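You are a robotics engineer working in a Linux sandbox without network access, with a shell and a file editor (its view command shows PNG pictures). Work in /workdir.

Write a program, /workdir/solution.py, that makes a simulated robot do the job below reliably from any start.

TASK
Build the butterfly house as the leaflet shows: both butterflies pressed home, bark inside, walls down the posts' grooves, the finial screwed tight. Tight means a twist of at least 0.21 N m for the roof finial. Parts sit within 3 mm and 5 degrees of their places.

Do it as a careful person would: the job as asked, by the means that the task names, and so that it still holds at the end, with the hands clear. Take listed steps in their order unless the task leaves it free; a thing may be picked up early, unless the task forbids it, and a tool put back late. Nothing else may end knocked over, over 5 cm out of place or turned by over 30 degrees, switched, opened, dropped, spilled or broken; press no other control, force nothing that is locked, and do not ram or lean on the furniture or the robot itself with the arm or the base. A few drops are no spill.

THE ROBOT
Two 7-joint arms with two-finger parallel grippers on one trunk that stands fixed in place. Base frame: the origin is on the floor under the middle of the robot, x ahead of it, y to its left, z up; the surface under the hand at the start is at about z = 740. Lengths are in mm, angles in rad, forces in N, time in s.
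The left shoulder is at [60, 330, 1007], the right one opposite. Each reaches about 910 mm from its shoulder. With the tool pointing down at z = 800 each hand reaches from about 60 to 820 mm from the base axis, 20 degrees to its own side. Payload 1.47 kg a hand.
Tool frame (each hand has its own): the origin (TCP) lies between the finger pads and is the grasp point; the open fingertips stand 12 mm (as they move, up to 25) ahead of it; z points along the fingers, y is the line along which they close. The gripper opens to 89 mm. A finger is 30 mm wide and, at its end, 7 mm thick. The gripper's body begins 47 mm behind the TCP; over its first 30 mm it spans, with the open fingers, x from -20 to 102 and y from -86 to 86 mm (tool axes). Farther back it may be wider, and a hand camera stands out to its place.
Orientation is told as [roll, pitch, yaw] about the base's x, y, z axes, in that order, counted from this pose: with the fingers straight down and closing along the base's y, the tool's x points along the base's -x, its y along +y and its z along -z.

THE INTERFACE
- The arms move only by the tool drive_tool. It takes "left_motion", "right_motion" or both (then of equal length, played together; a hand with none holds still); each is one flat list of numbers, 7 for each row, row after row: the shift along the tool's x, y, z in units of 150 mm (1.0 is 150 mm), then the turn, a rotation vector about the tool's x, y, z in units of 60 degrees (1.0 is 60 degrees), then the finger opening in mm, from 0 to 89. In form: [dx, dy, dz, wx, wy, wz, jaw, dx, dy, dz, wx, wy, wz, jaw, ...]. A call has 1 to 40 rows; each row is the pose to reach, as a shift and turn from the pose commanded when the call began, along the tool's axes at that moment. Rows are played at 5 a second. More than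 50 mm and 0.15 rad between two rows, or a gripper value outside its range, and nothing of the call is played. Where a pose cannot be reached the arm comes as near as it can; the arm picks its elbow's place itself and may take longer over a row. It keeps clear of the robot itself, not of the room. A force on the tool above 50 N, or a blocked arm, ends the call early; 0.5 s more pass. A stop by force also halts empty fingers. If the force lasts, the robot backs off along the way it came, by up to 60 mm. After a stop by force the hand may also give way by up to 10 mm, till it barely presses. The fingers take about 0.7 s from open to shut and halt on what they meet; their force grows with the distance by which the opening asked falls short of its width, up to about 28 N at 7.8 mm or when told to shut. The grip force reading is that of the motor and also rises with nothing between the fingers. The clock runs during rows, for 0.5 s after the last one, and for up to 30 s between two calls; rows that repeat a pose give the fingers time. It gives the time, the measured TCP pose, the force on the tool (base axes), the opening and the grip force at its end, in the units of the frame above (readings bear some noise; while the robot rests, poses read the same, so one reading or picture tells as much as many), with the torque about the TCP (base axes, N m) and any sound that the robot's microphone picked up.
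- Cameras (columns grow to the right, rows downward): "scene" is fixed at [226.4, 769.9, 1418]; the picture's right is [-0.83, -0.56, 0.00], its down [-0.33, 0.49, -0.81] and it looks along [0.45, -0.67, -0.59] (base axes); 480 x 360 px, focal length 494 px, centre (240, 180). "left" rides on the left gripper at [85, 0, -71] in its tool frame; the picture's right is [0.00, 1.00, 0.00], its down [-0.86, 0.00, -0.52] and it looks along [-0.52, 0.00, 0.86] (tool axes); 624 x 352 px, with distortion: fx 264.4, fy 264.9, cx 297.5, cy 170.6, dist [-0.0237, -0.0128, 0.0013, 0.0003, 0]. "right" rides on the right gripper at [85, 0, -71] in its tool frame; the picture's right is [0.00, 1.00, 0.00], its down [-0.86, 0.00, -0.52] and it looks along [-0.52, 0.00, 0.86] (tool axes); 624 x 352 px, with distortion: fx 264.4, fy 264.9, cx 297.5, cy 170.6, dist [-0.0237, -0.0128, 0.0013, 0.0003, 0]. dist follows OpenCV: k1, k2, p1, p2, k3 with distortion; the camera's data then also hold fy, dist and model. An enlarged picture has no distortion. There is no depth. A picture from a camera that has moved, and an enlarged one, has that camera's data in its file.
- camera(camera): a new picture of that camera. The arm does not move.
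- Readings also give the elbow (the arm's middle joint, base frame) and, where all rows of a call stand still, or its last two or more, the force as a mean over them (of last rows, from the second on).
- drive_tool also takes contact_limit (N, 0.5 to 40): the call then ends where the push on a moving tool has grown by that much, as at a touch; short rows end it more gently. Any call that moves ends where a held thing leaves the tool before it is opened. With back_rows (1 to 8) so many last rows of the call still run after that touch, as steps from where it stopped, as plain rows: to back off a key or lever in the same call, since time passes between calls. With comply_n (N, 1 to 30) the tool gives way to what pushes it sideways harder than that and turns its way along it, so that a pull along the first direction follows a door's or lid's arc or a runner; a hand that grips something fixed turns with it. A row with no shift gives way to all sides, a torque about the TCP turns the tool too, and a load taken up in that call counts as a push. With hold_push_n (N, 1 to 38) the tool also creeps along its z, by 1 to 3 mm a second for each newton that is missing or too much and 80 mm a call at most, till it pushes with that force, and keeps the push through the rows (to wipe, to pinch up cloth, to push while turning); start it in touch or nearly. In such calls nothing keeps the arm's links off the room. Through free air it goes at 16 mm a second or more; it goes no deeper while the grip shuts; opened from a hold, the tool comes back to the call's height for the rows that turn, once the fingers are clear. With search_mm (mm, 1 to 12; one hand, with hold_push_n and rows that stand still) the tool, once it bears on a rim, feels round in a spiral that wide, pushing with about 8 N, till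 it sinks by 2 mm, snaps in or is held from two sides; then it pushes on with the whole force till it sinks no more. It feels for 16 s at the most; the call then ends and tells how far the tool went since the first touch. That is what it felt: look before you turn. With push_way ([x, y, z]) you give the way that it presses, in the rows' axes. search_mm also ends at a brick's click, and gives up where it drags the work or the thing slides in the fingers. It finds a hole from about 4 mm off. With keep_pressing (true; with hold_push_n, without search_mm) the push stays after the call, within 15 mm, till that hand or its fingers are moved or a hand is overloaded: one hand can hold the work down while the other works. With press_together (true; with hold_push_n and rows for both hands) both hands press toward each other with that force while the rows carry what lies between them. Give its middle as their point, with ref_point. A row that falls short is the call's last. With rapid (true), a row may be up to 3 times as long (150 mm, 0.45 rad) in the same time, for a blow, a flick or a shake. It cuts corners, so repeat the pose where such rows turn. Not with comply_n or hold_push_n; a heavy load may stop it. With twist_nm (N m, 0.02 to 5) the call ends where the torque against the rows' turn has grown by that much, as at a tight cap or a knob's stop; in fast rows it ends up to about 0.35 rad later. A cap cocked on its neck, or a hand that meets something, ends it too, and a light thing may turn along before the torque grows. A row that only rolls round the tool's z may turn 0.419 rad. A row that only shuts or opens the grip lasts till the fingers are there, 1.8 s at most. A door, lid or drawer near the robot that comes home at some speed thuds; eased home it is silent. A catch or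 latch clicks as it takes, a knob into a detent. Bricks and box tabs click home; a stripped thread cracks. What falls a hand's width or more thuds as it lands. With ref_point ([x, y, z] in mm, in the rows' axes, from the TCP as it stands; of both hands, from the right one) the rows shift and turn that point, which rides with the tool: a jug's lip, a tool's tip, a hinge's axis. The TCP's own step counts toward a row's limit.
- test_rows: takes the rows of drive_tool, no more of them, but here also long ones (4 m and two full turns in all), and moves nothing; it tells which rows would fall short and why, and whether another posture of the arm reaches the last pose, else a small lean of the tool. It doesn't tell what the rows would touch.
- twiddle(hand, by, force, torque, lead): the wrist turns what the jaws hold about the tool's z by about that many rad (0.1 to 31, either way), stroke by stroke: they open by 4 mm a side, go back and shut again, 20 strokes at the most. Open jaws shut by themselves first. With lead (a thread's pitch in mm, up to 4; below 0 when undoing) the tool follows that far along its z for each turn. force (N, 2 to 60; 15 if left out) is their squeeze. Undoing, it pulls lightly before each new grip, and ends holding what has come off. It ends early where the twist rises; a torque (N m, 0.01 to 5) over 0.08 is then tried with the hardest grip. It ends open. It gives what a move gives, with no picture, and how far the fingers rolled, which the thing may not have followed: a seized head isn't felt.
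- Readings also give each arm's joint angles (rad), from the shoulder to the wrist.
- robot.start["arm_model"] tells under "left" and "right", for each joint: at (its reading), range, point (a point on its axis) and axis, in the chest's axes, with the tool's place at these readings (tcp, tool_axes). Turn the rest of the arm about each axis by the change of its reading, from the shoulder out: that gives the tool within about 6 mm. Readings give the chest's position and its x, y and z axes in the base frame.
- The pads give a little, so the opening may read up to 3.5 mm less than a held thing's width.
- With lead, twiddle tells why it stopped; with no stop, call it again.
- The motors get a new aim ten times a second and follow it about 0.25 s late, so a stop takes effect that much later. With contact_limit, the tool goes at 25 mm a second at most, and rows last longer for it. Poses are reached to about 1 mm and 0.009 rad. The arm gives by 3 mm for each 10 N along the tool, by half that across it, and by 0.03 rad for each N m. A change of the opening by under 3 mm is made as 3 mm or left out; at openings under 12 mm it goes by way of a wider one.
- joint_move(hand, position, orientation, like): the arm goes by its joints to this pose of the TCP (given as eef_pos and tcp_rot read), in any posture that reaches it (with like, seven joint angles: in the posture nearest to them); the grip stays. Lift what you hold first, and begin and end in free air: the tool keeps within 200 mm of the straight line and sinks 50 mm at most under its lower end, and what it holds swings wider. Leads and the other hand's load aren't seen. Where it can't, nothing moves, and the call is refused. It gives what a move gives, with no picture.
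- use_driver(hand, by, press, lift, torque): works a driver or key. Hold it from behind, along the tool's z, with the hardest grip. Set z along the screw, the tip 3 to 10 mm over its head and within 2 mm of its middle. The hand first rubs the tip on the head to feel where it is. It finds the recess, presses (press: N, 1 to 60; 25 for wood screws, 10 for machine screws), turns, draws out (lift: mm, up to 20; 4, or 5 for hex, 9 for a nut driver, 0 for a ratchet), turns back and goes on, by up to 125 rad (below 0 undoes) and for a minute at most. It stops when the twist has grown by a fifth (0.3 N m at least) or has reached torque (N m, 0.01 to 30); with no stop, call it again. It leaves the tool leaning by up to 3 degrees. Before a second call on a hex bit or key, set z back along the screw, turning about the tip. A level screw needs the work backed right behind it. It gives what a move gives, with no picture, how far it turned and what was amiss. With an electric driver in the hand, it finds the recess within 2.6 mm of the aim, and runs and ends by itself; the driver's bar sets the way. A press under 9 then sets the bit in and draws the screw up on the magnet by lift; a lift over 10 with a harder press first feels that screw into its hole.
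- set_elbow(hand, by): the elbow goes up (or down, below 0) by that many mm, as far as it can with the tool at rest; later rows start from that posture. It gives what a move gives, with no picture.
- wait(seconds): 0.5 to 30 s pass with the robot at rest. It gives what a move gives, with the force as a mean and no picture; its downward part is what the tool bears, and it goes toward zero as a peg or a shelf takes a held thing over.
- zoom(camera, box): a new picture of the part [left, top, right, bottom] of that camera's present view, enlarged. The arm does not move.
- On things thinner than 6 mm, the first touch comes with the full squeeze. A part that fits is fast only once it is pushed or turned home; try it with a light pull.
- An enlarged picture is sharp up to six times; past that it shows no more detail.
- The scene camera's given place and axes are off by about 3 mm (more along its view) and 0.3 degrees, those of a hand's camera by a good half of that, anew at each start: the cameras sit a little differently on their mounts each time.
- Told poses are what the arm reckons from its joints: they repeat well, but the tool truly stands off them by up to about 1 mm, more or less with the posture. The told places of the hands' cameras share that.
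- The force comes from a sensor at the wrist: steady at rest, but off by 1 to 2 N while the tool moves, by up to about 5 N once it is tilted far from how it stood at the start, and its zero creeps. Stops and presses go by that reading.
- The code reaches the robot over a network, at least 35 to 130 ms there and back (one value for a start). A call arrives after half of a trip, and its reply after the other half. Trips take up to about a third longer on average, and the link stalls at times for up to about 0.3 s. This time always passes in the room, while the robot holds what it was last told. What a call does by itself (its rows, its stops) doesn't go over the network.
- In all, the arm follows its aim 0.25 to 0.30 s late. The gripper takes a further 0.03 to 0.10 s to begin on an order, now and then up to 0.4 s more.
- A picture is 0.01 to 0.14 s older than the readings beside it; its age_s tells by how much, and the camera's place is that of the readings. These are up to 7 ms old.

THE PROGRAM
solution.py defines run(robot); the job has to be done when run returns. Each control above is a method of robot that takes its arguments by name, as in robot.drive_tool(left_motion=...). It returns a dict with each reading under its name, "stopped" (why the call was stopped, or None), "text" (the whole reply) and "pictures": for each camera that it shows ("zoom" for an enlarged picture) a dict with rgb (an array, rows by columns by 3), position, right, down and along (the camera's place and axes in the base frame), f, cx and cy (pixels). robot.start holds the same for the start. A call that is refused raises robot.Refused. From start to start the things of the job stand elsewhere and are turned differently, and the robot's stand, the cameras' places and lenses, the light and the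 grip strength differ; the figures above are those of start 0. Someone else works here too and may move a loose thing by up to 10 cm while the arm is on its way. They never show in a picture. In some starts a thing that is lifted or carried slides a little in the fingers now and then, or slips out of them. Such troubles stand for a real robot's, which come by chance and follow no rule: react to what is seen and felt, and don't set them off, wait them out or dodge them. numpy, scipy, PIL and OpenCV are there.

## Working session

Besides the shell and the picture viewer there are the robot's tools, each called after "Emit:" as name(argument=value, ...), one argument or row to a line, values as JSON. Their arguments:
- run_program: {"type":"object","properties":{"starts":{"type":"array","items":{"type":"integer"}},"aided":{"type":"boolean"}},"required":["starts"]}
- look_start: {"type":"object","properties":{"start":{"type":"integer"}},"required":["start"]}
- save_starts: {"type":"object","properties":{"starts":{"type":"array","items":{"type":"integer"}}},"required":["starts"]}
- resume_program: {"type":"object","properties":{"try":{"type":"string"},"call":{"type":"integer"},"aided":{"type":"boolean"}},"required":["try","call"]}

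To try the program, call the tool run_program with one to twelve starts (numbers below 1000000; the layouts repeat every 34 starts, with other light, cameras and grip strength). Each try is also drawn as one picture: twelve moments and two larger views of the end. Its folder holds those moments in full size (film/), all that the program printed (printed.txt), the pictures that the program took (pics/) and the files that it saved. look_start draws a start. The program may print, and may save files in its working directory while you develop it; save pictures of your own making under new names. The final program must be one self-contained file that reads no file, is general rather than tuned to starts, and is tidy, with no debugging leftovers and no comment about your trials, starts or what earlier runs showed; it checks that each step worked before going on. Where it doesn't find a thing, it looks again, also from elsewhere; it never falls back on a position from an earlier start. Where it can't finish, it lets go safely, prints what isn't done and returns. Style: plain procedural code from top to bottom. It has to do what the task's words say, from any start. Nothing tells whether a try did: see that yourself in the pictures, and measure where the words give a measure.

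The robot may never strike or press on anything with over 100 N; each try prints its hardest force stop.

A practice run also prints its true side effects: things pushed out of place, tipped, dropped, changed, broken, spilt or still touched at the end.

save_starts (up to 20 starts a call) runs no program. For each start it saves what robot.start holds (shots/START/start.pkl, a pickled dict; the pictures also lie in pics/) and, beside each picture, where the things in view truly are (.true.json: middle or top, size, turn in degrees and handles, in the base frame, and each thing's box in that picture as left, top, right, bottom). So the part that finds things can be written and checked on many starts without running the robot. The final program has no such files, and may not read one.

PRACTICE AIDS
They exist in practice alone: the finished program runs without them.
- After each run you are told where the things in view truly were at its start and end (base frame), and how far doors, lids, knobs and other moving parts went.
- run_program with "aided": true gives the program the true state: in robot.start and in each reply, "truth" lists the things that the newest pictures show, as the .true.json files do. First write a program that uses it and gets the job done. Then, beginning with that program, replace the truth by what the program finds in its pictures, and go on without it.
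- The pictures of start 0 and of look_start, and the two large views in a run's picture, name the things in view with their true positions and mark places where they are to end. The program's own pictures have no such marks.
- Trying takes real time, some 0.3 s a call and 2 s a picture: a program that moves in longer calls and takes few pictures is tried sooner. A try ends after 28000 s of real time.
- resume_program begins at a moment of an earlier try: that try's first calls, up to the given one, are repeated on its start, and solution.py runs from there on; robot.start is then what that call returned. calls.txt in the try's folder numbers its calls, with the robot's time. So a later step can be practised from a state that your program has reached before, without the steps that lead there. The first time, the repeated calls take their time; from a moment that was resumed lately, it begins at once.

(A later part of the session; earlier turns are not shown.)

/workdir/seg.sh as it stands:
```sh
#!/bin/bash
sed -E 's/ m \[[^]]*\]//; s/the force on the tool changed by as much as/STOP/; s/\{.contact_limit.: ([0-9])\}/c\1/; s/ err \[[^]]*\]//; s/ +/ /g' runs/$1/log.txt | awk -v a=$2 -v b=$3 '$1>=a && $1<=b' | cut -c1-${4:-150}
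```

```bash
cd /workdir && ./seg.sh 022_start15 1219 1286 165 | grep -v wait | awk '!(/FIT/ && seen[$1 $3 $4]++)'
```

```text
1220.1 LEFT True [ 0.3 -0.8 38.9] floor drop 39
1221.1 #958 drive l at [573.9 7. 936.1] gap 88.7 f [0.4, 0.1, 0.2] 
1222.6 #959 drive l at [564.1 7.2 995. ] gap 88.7 f [0.5, 0.0, -0.1] 
1223.7 FIT refit floor m0.66 len11016 moved 0.6 mm 0.4 deg [531.3 9.2 740.2 88.3 -0.1 0. ] vs truth [ 0.3 -0. 0.2]
1223.7 FIT let_go front wall m0.81 len1703 moved 1.5 mm 0.8 deg [576. 7.9 758.8 -91.4 0.1 -0.7] vs truth [-0.2 0.7 -1.7]
1223.7 SEAT [ 0. -44.7 18.6 -179.6 -0. -0.7]
1223.7 MOVE roof right 0 32 [ 655. -182. 740. 82. 0. -0.]
1223.7 FIT is_gone floor m0.87 len4271 moved 4.0 mm 0.6 deg [527.5 8.3 739. 88.9 0.1 0.1] vs truth [-3.2 -0.1 -1.1]
1227.4 #964 drive l at [ 581.4 116.8 1004.2] gap 88.7 f [0.3, -0.4, -0.3] 
1230.0 #965 joint l at [ 530.2 355.2 1048.6] gap 88.7 f [0.3, -0.3, -0.6] 
1232.5 #966 joint l at [ 420.1 489.7 1130.2] gap 88.7 f [0.5, 0.1, -0.3] 
1232.5 travelled, posture off 0.00
1233.6 #967 drive r at [ 420.2 -489.8 1129.9] gap 46.1 f [1.3, 0.2, 0.0] 
1236.6 #968 joint r at [ 568.1 -394.8 994.7] gap 46.1 f [0.9, 0.1, -0.1] 
1238.7 #969 joint r at [ 653.7 -182.1 873.8] gap 46.1 f [0.8, -0.2, 0.1] 
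1238.7 travelled, posture off 0.02
1239.8 FIT refit roof m0.90 len2505 moved 0.8 mm 0.2 deg [ 654.1 -182.4 739.8 82.2 0.2 0. ] vs truth [-0.8 -0.3 -0.2]
1241.0 #972 drive r at [ 654. -181.5 873.8] gap 46.1 f [0.9, 0.1, 0.2] 
1245.2 #974 drive c5 r at [ 654.6 -181.9 814. ] gap 46.1 f [0.6, 0.1, 0.2] 
1247.0 #975 drive r at [ 655.3 -181.7 813.6] gap 32.0 f [0.7, -0.1, 0.5] 
1248.5 #976 drive r at [ 654.9 -181.7 858.4] gap 32.0 f [0.7, 0.0, -1.8] 
1248.5 took
1251.1 #977 drive r at [ 543.7 -211.6 960.4] gap 32.0 f [1.2, 0.1, -1.6] 
1252.2 FIT is_gone floor m0.80 len4216 moved 2.0 mm 0.6 deg [530.7 10.9 739.1 88.8 -0.2 0. ] vs truth [-0.3 1.9 -0.9]
1254.6 #980 drive r at [ 482.2 -77.5 1029.4] gap 32.0 f [1.1, -0.3, -1.5] 
1255.7 FIT is_gone floor m0.80 len4218 moved 1.9 mm 0.6 deg [530.8 10.8 739.1 88.9 -0.1 0. ] vs truth [-0.2 1.9 -0.9]
1257.9 #983 drive r at [ 392.6 12.3 1088.2] gap 32.0 f [1.2, -0.1, -1.5] 
1257.9 travelled, posture off 0.07
1259.0 FIT refit floor m0.69 len5016 moved 3.6 mm 0.8 deg [529.3 12.2 740.3 89.1 -0.1 0.1] vs truth [-1.5 1.4 0.3]
1262.2 #987 drive r at [ 531.2 12.8 1092.7] gap 32.0 f [0.9, 0.3, -1.4] 
1263.3 FIT side_view floor m0.84 len345 moved 2.1 mm 0.1 deg [530.9 12.8 739.2 89.1 -0.1 0.1] vs truth [ 0. 2. -0.8]
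1263.3 FIT refit_held roof m0.76 len6388 moved 1.5 mm 1.5 deg [ 530.5 10.8 1018.9 -1. -0.5 -1.4] vs truth [-0.8 -0.3 0.3]
1266.6 #992 drive c6 r at [ 530.5 11.8 1068.7] gap 32.0 f [0.9, 0.3, -1.4] 
1267.7 FIT side_view floor m0.55 len1110 moved 2.8 mm 0.1 deg [531.2 11.8 742.4 89.1 -0.1 0. ] vs truth [0.3 1. 2.4]
1267.7 FIT refit_held roof m0.60 len6502 moved 0.4 mm 0.1 deg [529.3 12.4 995.2 -0.6 0.2 0.3] vs truth [-0.6 0.2 0.7]
1271.3 #997 drive c6 r at [ 531.2 10.9 1059.9] gap 32.0 f [1.0, 0.0, -1.3] 
1274.7 #999 drive c3 r at [ 530.5 12.2 1051.2] gap 32.0 f [0.9, 0.2, -1.2] 
1278.1 #1000 drive c5 r at [530.2 11.4 983.1] gap 32.0 f [1.6, -2.0, -0.6] 
1279.7 #1001 drive c4 r at [530.4 11.4 976.8] gap 32.0 f [0.7, -1.4, 2.3] 
1281.8 #1003 drive r at [530.3 11.4 976.8] gap 32.0 f [1.0, -0.4, 1.0] 
1281.8 LEFT True [-0.4 0.2 0.1] floor drop 0
1282.9 #1004 drive r at [530.3 11.1 975.8] gap 46.4 f [1.1, 0.1, 0.3] 
1284.4 #1005 drive r at [ 530.9 9.4 1035.6] gap 46.4 f [1.1, 0.1, 0.1] 
1285.5 FIT refit floor m0.82 len7009 moved 0.9 mm 0.4 deg [529.1 11.3 739.8 89.4 0.2 -0. ] vs truth [-1.9 1.4 -0.2]
1285.5 FIT refit roof m0.90 len2402 moved 0.6 mm 0.1 deg [529. 11.9 902.8 -0.5 0. -0.1] vs truth [-1. -0.1 0.3]
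1285.5 TRUE [('bark', [-5.6, -0.4, -0.5], 7), ('bark', [-4.6, -0.7, 0.5], 5)]
1285.5 SEAT [ 0. 0.1 163. -90. 0.1 0.1]
1285.5 MOVE finial right 60 28.6 [ 825. -168. 754. -138. 1. 92.]
```

```bash
cd /workdir && ls && wc -l src/*.py
```

```text
__pycache__
base.py
brief.sh
dev.py
edit.py
kin.py
kin0.py
lay.py
make.py
mock.py
mont.py
ortho.py
pics
probe.py
runs
seg.sh
shots
show.sh
smoke.py
solution.py
src
start0
t1.py
t10.py
t11.py
t12.py
t13.py
t14.py
t15.py
t17.py
t18.py
t19.py
t2.py
t20.py
t21.py
t22.py
t23.py
t24.py
t25.py
t26.py
t27.py
t28.py
t3.py
t4.py
t5.py
t6.py
t7.py
t8.py
t9.py
tmp
truths.py
   338 src/a_shapes.py
   275 src/b_arms.py
   192 src/c_fit.py
   233 src/d_robot.py
   366 src/e_find.py
   236 src/f_plan.py
   329 src/g_hands.py
   292 src/h_build.py
  2261 total
```

```bash
cd /workdir && cat src/a_shapes.py src/b_arms.py
```

```text
"""Builds the butterfly house that the leaflet shows.

Lengths are in mm. A pose is a 4 x 4 matrix. Every thing is modelled by convex solids; the same
models serve to find it in pictures and to keep the arms clear of it.
"""
import contextlib
import functools
import itertools

import cv2
import numpy as np
from scipy.sparse.csgraph import dijkstra
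from scipy.spatial import ConvexHull
from scipy.spatial.transform import Rotation

DEG = np.pi / 180
X, Y, Z = np.eye(3)
HANDS = ("left", "right")
RNG = np.random.default_rng(0)
EDGE_DATA = ("edge", "along", "n1", "n2", "smooth")


# ---------------------------------------------------------------- poses

def pose(place=(0, 0, 0), turn=None):
    T = np.eye(4)
    T[:3, 3] = place
    if turn is not None:
        T[:3, :3] = turn
    return T


def rot(vector):
    return Rotation.from_rotvec(vector).as_matrix()


def rotvec(R):
    return Rotation.from_matrix(R[:3, :3]).as_rotvec()


def yawed(degrees, place=(0, 0, 0)):
    return pose(place, rot(Z * degrees * DEG))


def inv(T):
    return pose(-T[:3, :3].T @ T[:3, 3], T[:3, :3].T)


def at(T, points):
    return np.asarray(points, float) @ T[:3, :3].T + T[:3, 3]


def shifted(T, by):
    return pose(T[:3, 3] + by, T[:3, :3])


def turned(T, vector, about):
    R = rot(vector)
    return pose(about - R @ about, R) @ T


def norm(v):
    return np.linalg.norm(v, axis=-1)


def unit(v):
    return v / np.maximum(norm(v), 1e-9)[..., None]


def apart(A, B):
    """Distance and angle (degrees) between two poses."""
    return norm(A[:3, 3] - B[:3, 3]), norm(rotvec(inv(A) @ B)) / DEG


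# ---------------------------------------------------------------- shapes

def solid(points, colour=None):
    """A convex solid: its face planes, triangles and creases."""
    points = np.array(points, float)
    hull = ConvexHull(points)
    normals = hull.equations[:, :3]
    creases = [(*points[np.delete(hull.simplices[i], k)], normals[i], normals[j])
               for i, others in enumerate(hull.neighbors) for k, j in enumerate(others)
               if i < j and normals[i] @ normals[j] < 0.99999]
    first = np.unique(hull.equations.round(4) + 0.0, axis=0, return_index=True)[1]
    return dict(points=points, colour=colour, planes=hull.equations[first], normals=normals,
                triangles=points[hull.simplices], creases=creases, low=points.min(0), high=points.max(0))


def box(xs, ys, zs, colour=None):
    return solid(list(itertools.product(xs, ys, zs)), colour)


def taper(levels, colour=None, centre=(0, 0)):
    """A stack of rectangles, each given as (z, half length, half width)."""
    return solid([(centre[0] + i * a, centre[1] + j * b, z)
                  for z, a, b in levels for i in (-1, 1) for j in (-1, 1)], colour)


def lathe(levels, colour=None, centre=(0, 0), sides=24):
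    """A stack of circles, each given as (z, radius)."""
    angles = np.arange(sides) * 2 * np.pi / sides
    grow = 1 / np.cos(np.pi / sides / 1.25)
    return solid([(centre[0] + grow * r * np.cos(a), centre[1] + grow * r * np.sin(a), z)
                  for z, r in levels for a in angles], colour)


def outside(piece, points):
    """How far points lie outside a solid (below zero: inside)."""
    return (points @ piece["planes"][:, :3].T + piece["planes"][:, 3]).max(-1)


def filled(solids, cuts, points):
    full = np.any([outside(s, points) < 0 for s in solids], axis=0)
    return full & ~np.any([outside(c, points) < 0.01 for c in cuts], axis=0) if cuts else full


def shape(solids, cuts=(), step=1.0):
    """A thing's model: solids less cuts, with points along its edges and points on its skin."""
    rows = []
    for piece in list(solids) + list(cuts):
        for a, b, n1, n2 in piece["creases"]:
            count = max(1, round(norm(b - a) / step))
            rows += [(a + (b - a) * (k + 0.5) / count, (b - a) / count, n1, n2) for k in range(count)]
    point, along, n1, n2 = np.array(rows).transpose(1, 0, 2)
    angles = (np.arange(16) + 0.37) * np.pi / 8
    ring = n1[:, None] * np.cos(angles)[:, None] + np.cross(unit(along), n1)[:, None] * np.sin(angles)[:, None]
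    share = filled(solids, cuts, point[:, None] + 0.2 * ring).mean(1)
    smooth = (n1 * n2).sum(1) > np.cos(24 * DEG)
    keep = (share > 0) & (share < 1) & (smooth | (share != 0.5))
    triangles = np.concatenate([s["triangles"] for s in solids])
    areas = norm(np.cross(triangles[:, 1] - triangles[:, 0], triangles[:, 2] - triangles[:, 0])) / 2
    pick = RNG.choice(len(areas), 1500, p=areas / areas.sum())
    skin = (triangles[pick] * RNG.dirichlet([1, 1, 1], len(pick))[..., None]).sum(1)
    normal = np.concatenate([s["normals"] for s in solids])[pick]
    colour = np.array([s["colour"] for s in solids for _ in s["triangles"]])[pick]
    bare = ~filled(solids, (), skin + 0.1 * normal)
    corners = np.concatenate([s["points"] for s in solids])
    return dict(solids=solids, edge=point[keep], along=along[keep], n1=n1[keep], n2=n2[keep], smooth=smooth[keep],
                skin=skin[bare], normal=normal[bare], colour=colour[bare], area=np.full(bare.sum(), areas.sum() / len(pick)),
                corners=corners, middle=(corners.min(0) + corners.max(0)) / 2, size=norm(np.ptp(corners, axis=0)))


def merged(members):
    """One model of several, each given with its pose."""
    model = {key: np.concatenate([at(T, m[key]) for m, T in members]) for key in ("edge", "skin", "corners")}
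    model.update({key: np.concatenate([m[key] @ T[:3, :3].T for m, T in members]) for key in ("along", "n1", "n2", "normal")})
    model.update({key: np.concatenate([m[key] for m, T in members]) for key in ("smooth", "colour", "area")})
    model["solids"] = [solid(at(T, s["points"]), s["colour"]) for m, T in members for s in m["solids"]]
    return dict(model, middle=members[0][0]["middle"], size=norm(np.ptp(model["corners"], axis=0)))


def slot(x, y, length, width, zs):
    return box((x - length / 2, x + length / 2), (y - width / 2, y + width / 2), zs)


def floor_shape():
    cuts = [slot(x, y, 12.6, 12.6, (8, 20)) for x in (-45, 45) for y in (-45, 45)]
    cuts += [slot(x, 0, 11, 41, (10, 20)) for x in (-19, 19)]
    cuts += [lathe([(8, r), (20, r)], centre=c) for r, c in ((15.5, (0, -98)), (4.2, (-52, -108)), (4.2, (52, -108)))]
    return shape([box((-72, 72), (-132, 66), (0, 20), "cedar"), lathe([(20, 3), (244, 3)], "cedar", sides=16)], cuts)


def post_shape():
    grooves = [[(x, y * w, z) for x in (4, 10) for y in (-1, 1) for z, w in levels]
               for levels in (((11, 3.5), (155, 3.5)), ((155, 3.5), (161, 5.4)))]
    cuts = [solid(np.array(g)[:, order]) for g in grooves for order in ([0, 1, 2], [1, 0, 2])]
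    return shape([taper([(11, 10, 10), (161, 10, 10)], "ivory"),
                  taper([(0, 3.5, 3.5), (3, 6, 6), (11, 6, 6)], "ivory")], cuts)


def wall_shape(colour, openings):
    cuts = [solid([(x + 4 * np.cos(a), y, 78 + (half - 4) * np.sign(np.sin(a)) + 4 * np.sin(a))
                   for a in np.arange(7.5, 360, 15) * DEG for y in (-3, 3)]) for x, half in openings]
    return shape([taper([(0, 38, 2), (3, 40, 3), (146, 40, 3), (149, 38, 2)], colour)], cuts)


def butterfly_shape(colour, notch, fore, hind):
    wings = [solid([(side * x, y, z + 0.25 * x) for x, y in [(1.5, 0), notch] + outline for z in (49.8, 52.8)], colour)
             for outline in (fore, hind) for side in (-1, 1)]
    return shape([lathe([(0, 2.7), (1.3, 4), (11, 4)], "pine"), lathe([(11, 6.7), (15, 6.7)], "green"),
                  lathe([(15, 3.8), (38.9, 3.8)], "green"), box((-7, 7), (-11.8, 11.8), (38.9, 51.5), "black")] + wings,
                 step=0.6)


def rack_shape(length, width, cuts):
    return shape([taper([(0, length / 2, width / 2), (20, length / 2, width / 2)], "slate")], cuts)


POST_SEATS = (-75, -25, 25, 75)
WALL_SEATS = ((-52, -50), (52, -50), (-52, 50), (52, 50))
BARK_SEATS = (-90, -40)
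STEM_SEATS = (18, 85)
SHAPES = {
    "floor": floor_shape(),
    "post": post_shape(),
    "back wall": wall_shape("pink", []),
    "side wall": wall_shape("teal", [(0, 38)]),
    "front wall": wall_shape("yellow", [(-21, 32), (0, 46), (21, 32)]),
    "bark": shape([taper([(0, 18.5, 3.5), (2.5, 20, 5), (122.5, 20, 5), (125, 18.5, 3.5)], "brown")]),
    "roof": shape([taper([(6, 74, 74), (10, 74, 74), (47, 16, 16)], "red"), taper([(47, 16, 16), (69, 16, 16)], "ivory"),
                   taper([(0, 64, 64), (6, 64, 64)], "ivory")], [slot(0, 0, 7.4, 7.4, (47, 69))]),
    "cup": shape([lathe([(0, 13.4), (2.5, 15), (28, 15)], "copper", sides=32)],
                 [lathe([(4, 12.8), (28, 12.8)], sides=32)], 0.6),
    "finial": shape([lathe([(0, 14.3), (20, 14.3), (26, 10), (33, 3.8)], "brown", sides=32),
                     lathe([(33, 3.8), (40, 2)], "brown", sides=16)], [lathe([(0, 3.5), (12, 3.5)])], 0.6),
    "orange butterfly": butterfly_shape("orange", (17.5, 0.7),
                                        [(22.8, 7.5), (24.7, 16), (21.9, 20.1), (13, 18.1), (4.3, 10.6)],
                                        [(19.9, -5), (18.5, -12.7), (12, -17.8), (5.9, -14.5), (2.2, -8)]),
    "blue butterfly": butterfly_shape("blue", (15.2, 0.1),
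                                      [(20, 1.5), (23.9, 7), (23, 13.3), (17.7, 17.2), (9.7, 16.4), (3.9, 11.4)],
                                      [(19.9, -4.5), (19.4, -11), (13.4, -15.7), (6.4, -14.1), (2.3, -8)]),
    "leaflet": shape([solid([(x + 0.5 * up, y, 0.866 * up) for x in (0, 200) for y in (-900, 900) for up in (0, 310)],
                            "paper")], step=50),
    "post rack": rack_shape(200, 56, [slot(x, 0, 13, 13, (8, 20)) for x in POST_SEATS]),
    "wall rack": rack_shape(210, 140, [slot(x, y, 82.5, 7.2, (6, 20)) for x, y in WALL_SEATS]),
    "bark rack": rack_shape(230, 70, [slot(x, 0, 11.5, 41.5, (8, 20)) for x in BARK_SEATS]
                            + [lathe([(8, 4.7), (20, 4.7)], centre=(x, 0)) for x in STEM_SEATS]),
    "haze": shape([box((380, 1100), (-900, 900), (700, 985), "paper")], step=200),
    "wrist": shape([taper([(-250, 52, 52), (-150, 45, 45)], "ivory")], step=10),
    "hand": shape([box((-58, 108), (-86, 86), (-150, -45), "black"), box((-20, 20), (-64, 64), (-45, 25), "black")], step=10),
    "whirl": shape([lathe([(25, 36), (-58, 75)], "black"), lathe([(-58, 115), (-150, 115)], "black")], step=10),
    "forearm": shape([taper([(-330, 55, 55), (50, 55, 55)], "ivory", (-15, 0))], step=10),
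}


def tip_reach(gap):
    """How far the fingertips stand ahead of the TCP at this opening."""
    return np.sqrt(52 ** 2 - (gap / 2 - 9) ** 2) - 26.5


def finger_solids(gap):
    """Pads, their backs and the linkage, in the tool's frame."""
    half, tip = gap / 2, tip_reach(gap)
    elbow = [np.interp(gap, (0, 10, 30, 60, 89), v) for v in ((52, 57.5, 66, 77.5, 86), (-39.5, -42, -49, -58, -71))]
    pieces = [[(x, half + y, tip + z) for x, z in ((-16, -42), (16, -42), (-16, -3), (16, -3), (-13, 0), (13, 0))
               for y in (0, 6.6)],
              [(x, half + y, tip + z) for x, z in ((-8.5, -42), (8.5, -42), (-8.5, -15), (8.5, -15), (-4, -10.3), (4, -10.3))
               for y in (6.6, 13.4)],
              [(x, y, z) for x in (-15, 15) for y, z in ((half + 2, tip - 42), (half + 16, tip - 42), (10, -55), (40, -55))],
              [(x, y, z) for x in (-8, 8) for y, z in ((half + 16, tip - 42), (elbow[0], elbow[1] + 4),
                                                       (elbow[0], elbow[1] - 4), (40, elbow[1] - 26))]]
    return [solid(np.array(p) * (1, side, 1), "black") for p in pieces for side in (-1, 1)]


# ---------------------------------------------------------------- the things of the job

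WALLS = ("side wall", "back wall", "front wall")
BUTTERFLIES = ("orange butterfly", "blue butterfly")
SMALL = ("cup", "finial", *BUTTERFLIES)
SYMMETRY = {**dict.fromkeys(WALLS, 2), "bark": 2, "roof": 4, "cup": 12, "finial": 12}
# For each rack: the kinds that a seat takes, and where such a part sits.
SEATS = {"post rack": [(("post",), pose((x, 0, 9))) for x in POST_SEATS],
         "wall rack": [(WALLS, pose((x, y, 6.5))) for x, y in WALL_SEATS],
         "bark rack": [(("bark",), yawed(90, (x, 0, 8))) for x in BARK_SEATS]
         + [(BUTTERFLIES, pose((x, 0, 9))) for x in STEM_SEATS]}
STOCK = {"wall rack": ["side wall", "front wall", "back wall", "side wall"], "bark rack": ["bark"] * 2, "post rack": ["post"] * 4}
BIG = ("floor", "roof", *SEATS)
# How a loose part may rest: its tilt and its roll about its own axis.
RESTS = {"cup": ((0, 0), (90, 0), (180, 0)), "finial": ((91, 0), (0, 0), (122, 0)),
         "post": ((90, 0), (0, 0)), "bark": ((90, 0), (90, 90), (0, 0)), **dict.fromkeys(WALLS, ((90, 0), (0, 0))),
         **dict.fromkeys(BUTTERFLIES, ((80, 0), (75, 180), (70, 90), (70, -90), (180, 0)))}
# The leaflet's steps. A seat: the kind of part, its pose on the floor and how deep it goes in.
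STEPS = (
    [("cup", pose((0, -98, 8)), 12), ("orange butterfly", pose((-52, -108, 9.5)), 11), ("blue butterfly", pose((52, -108, 9.5)), 11)],
    [("bark", yawed(90, (x, 0, 8)), 12) for x in (-19, 19)],
    [("post", yawed(yaw) @ pose((-45, -45, 9)), 11) for yaw in (0, 90, 180, 270)],
    [("side wall", yawed(90, (x, 0, 20)), 150) for x in (-45, 45)] + [("back wall", pose((0, 45, 20)), 150)],
    [("front wall", pose((0, -45, 20)), 150)],
    [("roof", pose((0, 0, 163)), 81)],
    [("finial", pose((0, 0, 233)), 11)],
)
NOW = {}


def add_thing(kind, T=None, base=None, seat=None):
    NOW["things"].append(dict(kind=kind, pose=T, base=base, seat=seat, held=None, done=False, failed=(), sunk=0))
    return NOW["things"][-1]


def things_of(*kinds):
    return [t for t in NOW["things"] if t["kind"] in kinds]


def members(base):
    return [t for t in NOW["things"] if base is not None and t["base"] is base]


def obstacles(*but):
    return [t for t in NOW["things"] if t["pose"] is not None and not (t["base"] or t)["held"] and not t["held"]
            and not any(t is b for b in but)]


def load(hand):
    return next((t for t in NOW["things"] if t["held"] == hand), None)


def set_pose(thing, T):
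    """Notes where a thing is; whatever sits in it goes along."""
    for member in members(thing):
        member["pose"] = None if T is None else T @ member["seat"]
    thing["pose"] = T


def seat_in(thing, base, T):
    thing.update(base=base, seat=inv(base["pose"]) @ T if base else None, held=None)
    set_pose(thing, T)


def lose(thing):
    thing.update(held=None, base=None, done=False)
    set_pose(thing, None)


def model_of(thing):
    """A thing's model, together with whatever sits in it."""
    parts = [(SHAPES[t["kind"]], t["seat"]) for t in members(thing)]
    return merged([(SHAPES[thing["kind"]], np.eye(4))] + parts) if parts else SHAPES[thing["kind"]]


def resting(kind, tilt, roll):
    """The pose of a part at rest, counted from the spot on the table under its middle."""
    R = rot(X * tilt * DEG) @ rot(Z * roll * DEG)
    middle = R @ SHAPES[kind]["middle"]
    return pose((-middle[0], -middle[1], -(SHAPES[kind]["corners"] @ R.T)[:, 2].min()), R)


def upended(kind, T):
    return T @ turned(np.eye(4), Y * np.pi, SHAPES[kind]["middle"])


def alike(kind, T, other):
    """Of the poses that are as good as T, the one nearest to another pose."""
    if kind in ("bark", "back wall") and T[:3, 2] @ other[:3, 2] < 0:
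        T = upended(kind, T)
    step = 360 / SYMMETRY.get(kind, 1) if SYMMETRY.get(kind, 1) <= 4 else 0.1
    R = (inv(T) @ other)[:2, :2]
    return T @ yawed(round(np.arctan2(R[1, 0] - R[0, 1], R.trace()) / DEG / step) * step)


# ---------------------------------------------------------------- the arms and the room that they need

TABLE = 740.0
LEAFLET = 868.0
SHOULDER = {"left": np.array([60, 330, 1007.0]), "right": np.array([60, -330, 1007.0])}
SIDE = {"left": 1, "right": -1}
SIGNS = {"left": np.array([-1, 1, -1, 1, -1, 1, -1.0]), "right": np.ones(7)}
LOWEST = np.array([-3.054, -2.024, -3.054, 0.5, -3.054, -1.658, -3.054])
HIGHEST = np.array([3.054, 2.059, 3.054, 3.0, 3.054, 2.4, 3.054])
UPPER_ARM, FOREARM, WRIST = np.array([[52.5, 0, 293], [-77.5, 0, 342.5], [-76, 0, 97]])
FLANGE = yawed(180, (0, 0, 150))
DOWN = np.diag([-1.0, 1, -1])
CAMERA = pose((85, 0, -70.5), np.array([[0, 1, 0], [-0.855, 0, -0.5186], [-0.5186, 0, 0.855]]).T)
HOUSING = [taper([(-47, 21, 49), (-105, 30, 49), (-150, 37.5, 38)]), box((-58, -30), (-16, 16), (-122, -85)),
           solid(at(CAMERA, list(itertools.product((-15, 15), (-15, 15), (-30, -1))))),
           solid([(x, y, z) for x, z in ((30, -112), (30, -148), (104, -100), (88, -88)) for y in (-12, 12)])]
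LINK_BALLS = ((4, np.outer(np.arange(-300, 1, 50), Z), 60), (5, np.array([[-40, 0, 0]]), 62),
              (6, np.outer(np.arange(-135, -20, 22), Z), 52))


def spin(axis, angle):
    """Turns about the y axis (1) or the z axis (2) by an array of angles."""
    i, j = (axis + 1) % 3, (axis + 2) % 3
    R = np.zeros(np.shape(angle) + (3, 3))
    R[..., axis, axis] = 1
    R[..., i, i] = R[..., j, j] = np.cos(angle)
    R[..., j, i] = np.sin(angle)
    R[..., i, j] = -R[..., j, i]
    return R


def forward(hand, q):
    """The poses of the seven joints and of the tool, for one posture or for many."""
    q = np.asarray(q) * SIGNS[hand]
    frames = [pose(SHOULDER[hand])]
    for k, offset in enumerate((0, 0, 0, UPPER_ARM, FOREARM, 0, WRIST)):
        link = np.zeros(q.shape[:-1] + (4, 4))
        link[..., :3, :3], link[..., :3, 3], link[..., 3, 3] = spin(2 - k % 2, q[..., k]), offset, 1
        frames.append(frames[-1] @ link)
    return frames[1:] + [frames[-1] @ FLANGE]


def postures(hand, T):
    """The postures that bring the tool to a pose, sampled along the last joint."""
    q7 = np.linspace(-2.9, 2.9, 120)
    flange = T @ inv(FLANGE)
    R6 = flange[:3, :3] @ spin(2, -q7)
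    wrist = flange[:3, 3] - R6 @ WRIST - SHOULDER[hand]
    cosine = (norm(wrist) ** 2 - norm(UPPER_ARM) ** 2 - norm(FOREARM) ** 2) / (2 * norm(UPPER_ARM) * norm(FOREARM))
    q7, R6, wrist, cosine = (v[np.abs(cosine) < 1] for v in (q7, R6, wrist, cosine))
    q4 = np.arccos(cosine) + np.arccos(unit(UPPER_ARM) @ unit(FOREARM))
    seen4, seen6 = UPPER_ARM @ spin(1, q4) + FOREARM, np.einsum("nij,ni->nj", R6, wrist)
    cosine = seen4[:, 2] / np.hypot(seen6[:, 0], seen6[:, 2])
    q7, R6, q4, seen4, seen6, cosine = (v[np.abs(cosine) < 1] for v in (q7, R6, q4, seen4, seen6, cosine))
    q6 = -np.arccos(cosine) - np.arctan2(seen6[:, 0], seen6[:, 2])
    seen5 = np.einsum("nij,nj->ni", spin(1, q6), seen6)
    q5 = np.arctan2(seen4[:, 1], seen4[:, 0]) - np.arctan2(seen5[:, 1], seen5[:, 0])
    R3 = R6 @ spin(1, -q6) @ spin(2, -q5) @ spin(1, -q4)
    q1, q2, q3 = np.arctan2(R3[:, 1, 2], R3[:, 0, 2]), np.arccos(R3[:, 2, 2].clip(-1, 1)), np.arctan2(R3[:, 2, 1], -R3[:, 2, 0])
    Q = np.r_[np.c_[q1, q2, q3, q4, q5, q6, q7], np.c_[q1 + np.pi, -q2, q3 + np.pi, q4, q5, q6, q7]]
    return ((Q + np.pi) % (2 * np.pi) - np.pi) * SIGNS[hand]


def strain(Q):
    """How awkward postures are: near a joint's end, stretched, twisted or with a straight wrist."""
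    spare = np.minimum(Q - LOWEST, HIGHEST - Q)
    cost = 12 * (np.maximum(0.5 - spare, 0) ** 2).sum(-1) + 0.25 * (Q[..., [0, 2, 4]] ** 2).sum(-1)
    return np.where((spare.min(-1) > 0.15) & (Q[..., 5] > 0.25), cost + np.maximum(0.6 - Q[..., 5], 0), np.inf)


def follow(hand, Q, T):
    """The postures that the arm takes on a short straight way from the postures Q to the pose T (nan: none)."""
    for _ in range(12):
        frames = forward(hand, Q)
        tool = frames[7]
        miss = np.c_[(T[:3, 3] - tool[:, :3, 3]) / 300,
                     Rotation.from_matrix(T[:3, :3] @ tool[:, :3, :3].transpose(0, 2, 1)).as_rotvec()]
        if norm(miss).max() < 1e-3:
            break
        axes = np.stack([frames[k][:, :3, 2 - k % 2] for k in range(7)], 1) * SIGNS[hand][:, None]
        arms = np.stack([tool[:, :3, 3] - frames[k][:, :3, 3] for k in range(7)], 1)
        rates = np.concatenate([np.cross(axes, arms) / 300, axes], 2)
        step = (rates @ np.linalg.solve(rates.transpose(0, 2, 1) @ rates + 1e-4 * np.eye(6), miss[..., None]))[..., 0]
        Q = Q + step / np.maximum(1, norm(step) / 0.25)[:, None]
    return np.where(norm(miss)[:, None] < 2e-3, Q, np.nan)


def dots(solids, spacing):
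    """Points spread over the skins of solids, their corners among them."""
    points = [s["points"] for s in solids]
    for triangle in np.concatenate([s["triangles"] for s in solids]):
        n = int(norm(triangle - np.roll(triangle, 1, 0)).max() * 1.5 / spacing) + 1
        points.append(np.array([(i, j, n - i - j) for i in range(n + 1) for j in range(n + 1 - i)]) / n @ triangle)
    points = np.concatenate(points)
    return points[np.sort(np.unique(np.rint(points / spacing), axis=0, return_index=True)[1])]


@functools.cache
def gripper_solids(gap):
    return finger_solids(gap) + HOUSING


@functools.cache
def gripper_balls(gap, coarse=False):
    """Points on the gripper and between its fingers, with the room that each needs around it."""
    solids = gripper_solids(gap)
    groups = ((solids[:8], 14, 3), (solids[8:], 22, 8)) if coarse else ((solids[:4], 6, 1), (solids[4:], 12, 5))
    between = [(x, 0, z, 1) for x in (-15, 0, 15) for z in (-20, -30, -40)]
    return np.concatenate([np.c_[points, np.full(len(points), room)]
                           for group, spacing, room in groups for points in [dots(group, spacing)]] + [between])


@functools.cache
def part_balls(kind):
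    points = dots(SHAPES[kind]["solids"], 5 + SHAPES[kind]["size"] / 30)
    return np.c_[points, np.zeros(len(points))]


def placed(T, balls):
    """Balls (x, y, z, radius) as carried by one pose or by many."""
    centres = balls[:, :3] @ np.swapaxes(T[..., :3, :3], -1, -2) + T[..., None, :3, 3]
    return np.concatenate([centres, np.broadcast_to(balls[:, 3:], centres.shape[:-1] + (1,))], -1)


def link_balls(frames):
    return np.concatenate([placed(frames[k], np.c_[points, np.full(len(points), radius)])
                           for k, points, radius in LINK_BALLS], -2)


def clearance(balls, things, enough=25.0, table=TABLE):
    """The least room between each set of balls and the table or the things. The thin rod counts as thicker."""
    flat = balls.reshape(-1, 4)
    room = np.minimum(flat[:, 2] - flat[:, 3] - table, enough)
    low, high = (flat[:, :3] - flat[:, 3:] - enough).T.copy(), (flat[:, :3] + flat[:, 3:] + enough).T.copy()
    for thing in things:
        model = SHAPES[thing["kind"]]
        corners = at(thing["pose"], model["corners"])
        near = np.flatnonzero(low[2] < corners[:, 2].max())
        for k in (0, 1):
            near = near[(low[k, near] < corners[:, k].max()) & (high[k, near] > corners[:, k].min())]
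        if len(near):
            local = at(inv(thing["pose"]), flat[near, :3])
            for piece in model["solids"]:
                radius = flat[near, 3] + 6 * (np.sort(piece["high"] - piece["low"])[1] < 7)
                beyond = norm(local - local.clip(piece["low"], piece["high"]))
                close = beyond - radius < room[near]
                distance = outside(piece, local[close])
                distance = np.where(distance > 0, np.maximum(distance, beyond[close]), distance) - radius[close]
                room[near[close]] = np.minimum(room[near[close]], distance)
    return room.reshape(balls.shape[:-1]).min(-1)


def within_reach(hand, poses):
    return all(norm(at(T, (0, 0, -247)) - SHOULDER[hand]) < 720 and SIDE[hand] * T[1, 3] > -270 for T in poses)


def reach(hand, poses, things):
    """The easiest postures for straight moves from the first of the poses to each other one, and their strain."""
    if not within_reach(hand, poses):
        return None
    Q = postures(hand, poses[0])
    cost = strain(Q)
    if not np.isfinite(cost).any():
        return None
    Q = Q[np.argsort(cost)[:min(np.isfinite(cost).sum(), 25):3]]
    Q = np.stack([Q] + [follow(hand, Q, T) for T in poses[1:]], 1)
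    Q = Q[np.isfinite(strain(Q)).all(1)]
    if len(Q):
        Q = Q[clearance(link_balls(forward(hand, Q)), things, 10.0).min(1) > 5]
    if not len(Q):
        return None
    cost = strain(Q).max(1)
    return Q[cost.argmin()], cost.min()


def joint_distance(a, b):
    return norm((a - b) * (1.5, 1.5, 1, 1.2, 0.6, 0.6, 0.4))


def nudged(hand, q, by, yaw=0.0):
    """The posture that an arm takes when its tool shifts and turns by so much, or None if that is too awkward."""
    T = forward(hand, q)[7]
    q = follow(hand, q[None], shifted(turned(T, yaw * Z, T[:3, 3]), by))[0]
    return q if np.isfinite(strain(q)) else None


def grow_way(hand, start, goal, free_share, tries):
    """Grows a tree of postures from each end until the two meet. Returns the postures on that way."""
    trees = [[[start]], [[goal]]]
    for k in range(tries):
        own, other = trees[k % 2], trees[1 - k % 2]
        if k % 6 < 4:
            by = RNG.normal((0, 0, 40), 70) if k % 5 else RNG.uniform(20, 150) * Z
            target = nudged(hand, own[RNG.integers(len(own))][-1], by, RNG.normal(0, 0.5) * (k % 5 > 2))
        else:
            target = start + RNG.random() * (goal - start) + RNG.normal(size=7) * RNG.uniform(0.1, 0.7)
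        for tree in (own, other) if target is not None and np.isfinite(strain(target)) else ():
            path = min(tree, key=lambda path: joint_distance(path[-1], target))
            share = free_share(path[-1], target)
            if share < 1:
                target = path[-1] + 0.75 * share * (target - path[-1])
                if joint_distance(path[-1], target) < 0.05:
                    break
            tree.append(path + [target])
            if share == 1 and tree is other:
                return trees[0][-1] + trees[1][-1][-2::-1]
    return []


def shortest_way(nodes, penalties, free_share, free, tries):
    """The cheapest free way from the first of these postures to the last one. Some pairs are known to be free."""
    length = joint_distance(nodes[:, None], nodes) + penalties + penalties[:, None]
    for _ in range(tries):
        before = dijkstra(length, indices=len(nodes) - 1, return_predecessors=True)[1]
        if before[0] < 0:
            break
        route = [0]
        while route[-1] != len(nodes) - 1:
            route.append(before[route[-1]])
        steps = list(zip(route, route[1:]))
        for a, b in steps[-1:] + steps[:-1]:
            if (a, b) not in free and free_share(nodes[a], nodes[b]) < 1:
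                length[a, b] = length[b, a] = 0
                break
            free.add((a, b))
        else:
            return nodes[route]
    return None


def find_way(hand, start, goal, balls, things, sway=None, least=4):
    """Postures to pass on a free way to a goal, with these balls riding on the tool.

    With a sway there is a load: it goes low over the bench, and tilts by at most so many degrees more than it has to."""
    ends = forward(hand, np.array([start, goal]))[7]

    def tilts(tools):
        return np.arccos((tools[:, 2, :3] @ ends[:, 2, :3].T).clip(-1, 1)).sum(1) / DEG / 2

    def room(Q):
        frames = forward(hand, Q)
        tools, tips = frames[7], placed(frames[7], balls)
        spare = np.minimum(clearance(np.concatenate([tips, link_balls(frames)], 1), things, 40.0), tips[..., 0].min(1) - 240)
        if sway:
            spare = np.minimum(spare, tools[:, 0, 3] - 355 - 3 * wanted)
            spare[(tilts(tools) > tilts(ends)[0] + sway) | (tools[:, 2, 3] > max(1100, *ends[:, 2, 3]) + 90)] = -np.inf
        return tools, spare

    def free_share(a, b):
        swing = norm(forward(hand, a)[7][:3, 3] - forward(hand, b)[7][:3, 3]) + 200 * np.abs(a - b).max()
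        tools, spare = room(np.linspace(a, b, int(swing / 14) + 3))
        far = norm(tools[:, None, :3, 3] - ends[:, :3, 3])
        free = spare > np.minimum(wanted, (np.minimum(room_at_ends, wanted) - 3 + wanted / 120 * far).min(1))
        return 1 if free.all() else max(0, free.argmin() - 1) / len(free)

    vias = []
    for wanted, count, tries in ((25, 0, 0), (25, 30, 0), (16, 30, 0), (16, 0, 200), (9, 0, 300), (4, 0, 500)):
        if wanted < least:
            break
        room_at_ends = room(np.array([start, goal]))[1]
        for (T, q), k in itertools.product(zip(ends, (start, goal)), range(count)):
            aside = RNG.normal(size=3) * (60, 60, 0) * (k % 3) - RNG.uniform(0, 80) * T[:3, 2] * (k % 2)
            via = nudged(hand, q, 240 * ((0.618 * k + wanted / 50) % 1) ** 1.5 * Z + aside)
            if via is not None and room(via[None])[1][0] > wanted:
                vias.append(via)
        nodes = np.array(grow_way(hand, start, goal, free_share, tries) if tries else [start, *vias, goal])
        if len(nodes):
            height = (forward(hand, nodes)[7][:, 2, 3] - ends[:, 2, 3].max()).clip(0) * bool(sway)
            free = {(k, k + 1) for k in range(len(nodes))} if tries else set()
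            way = shortest_way(nodes, 0.2 + height / 120, free_share, free, 6 * count + 1 + tries)
            if way is not None:
                return way
    return None
```

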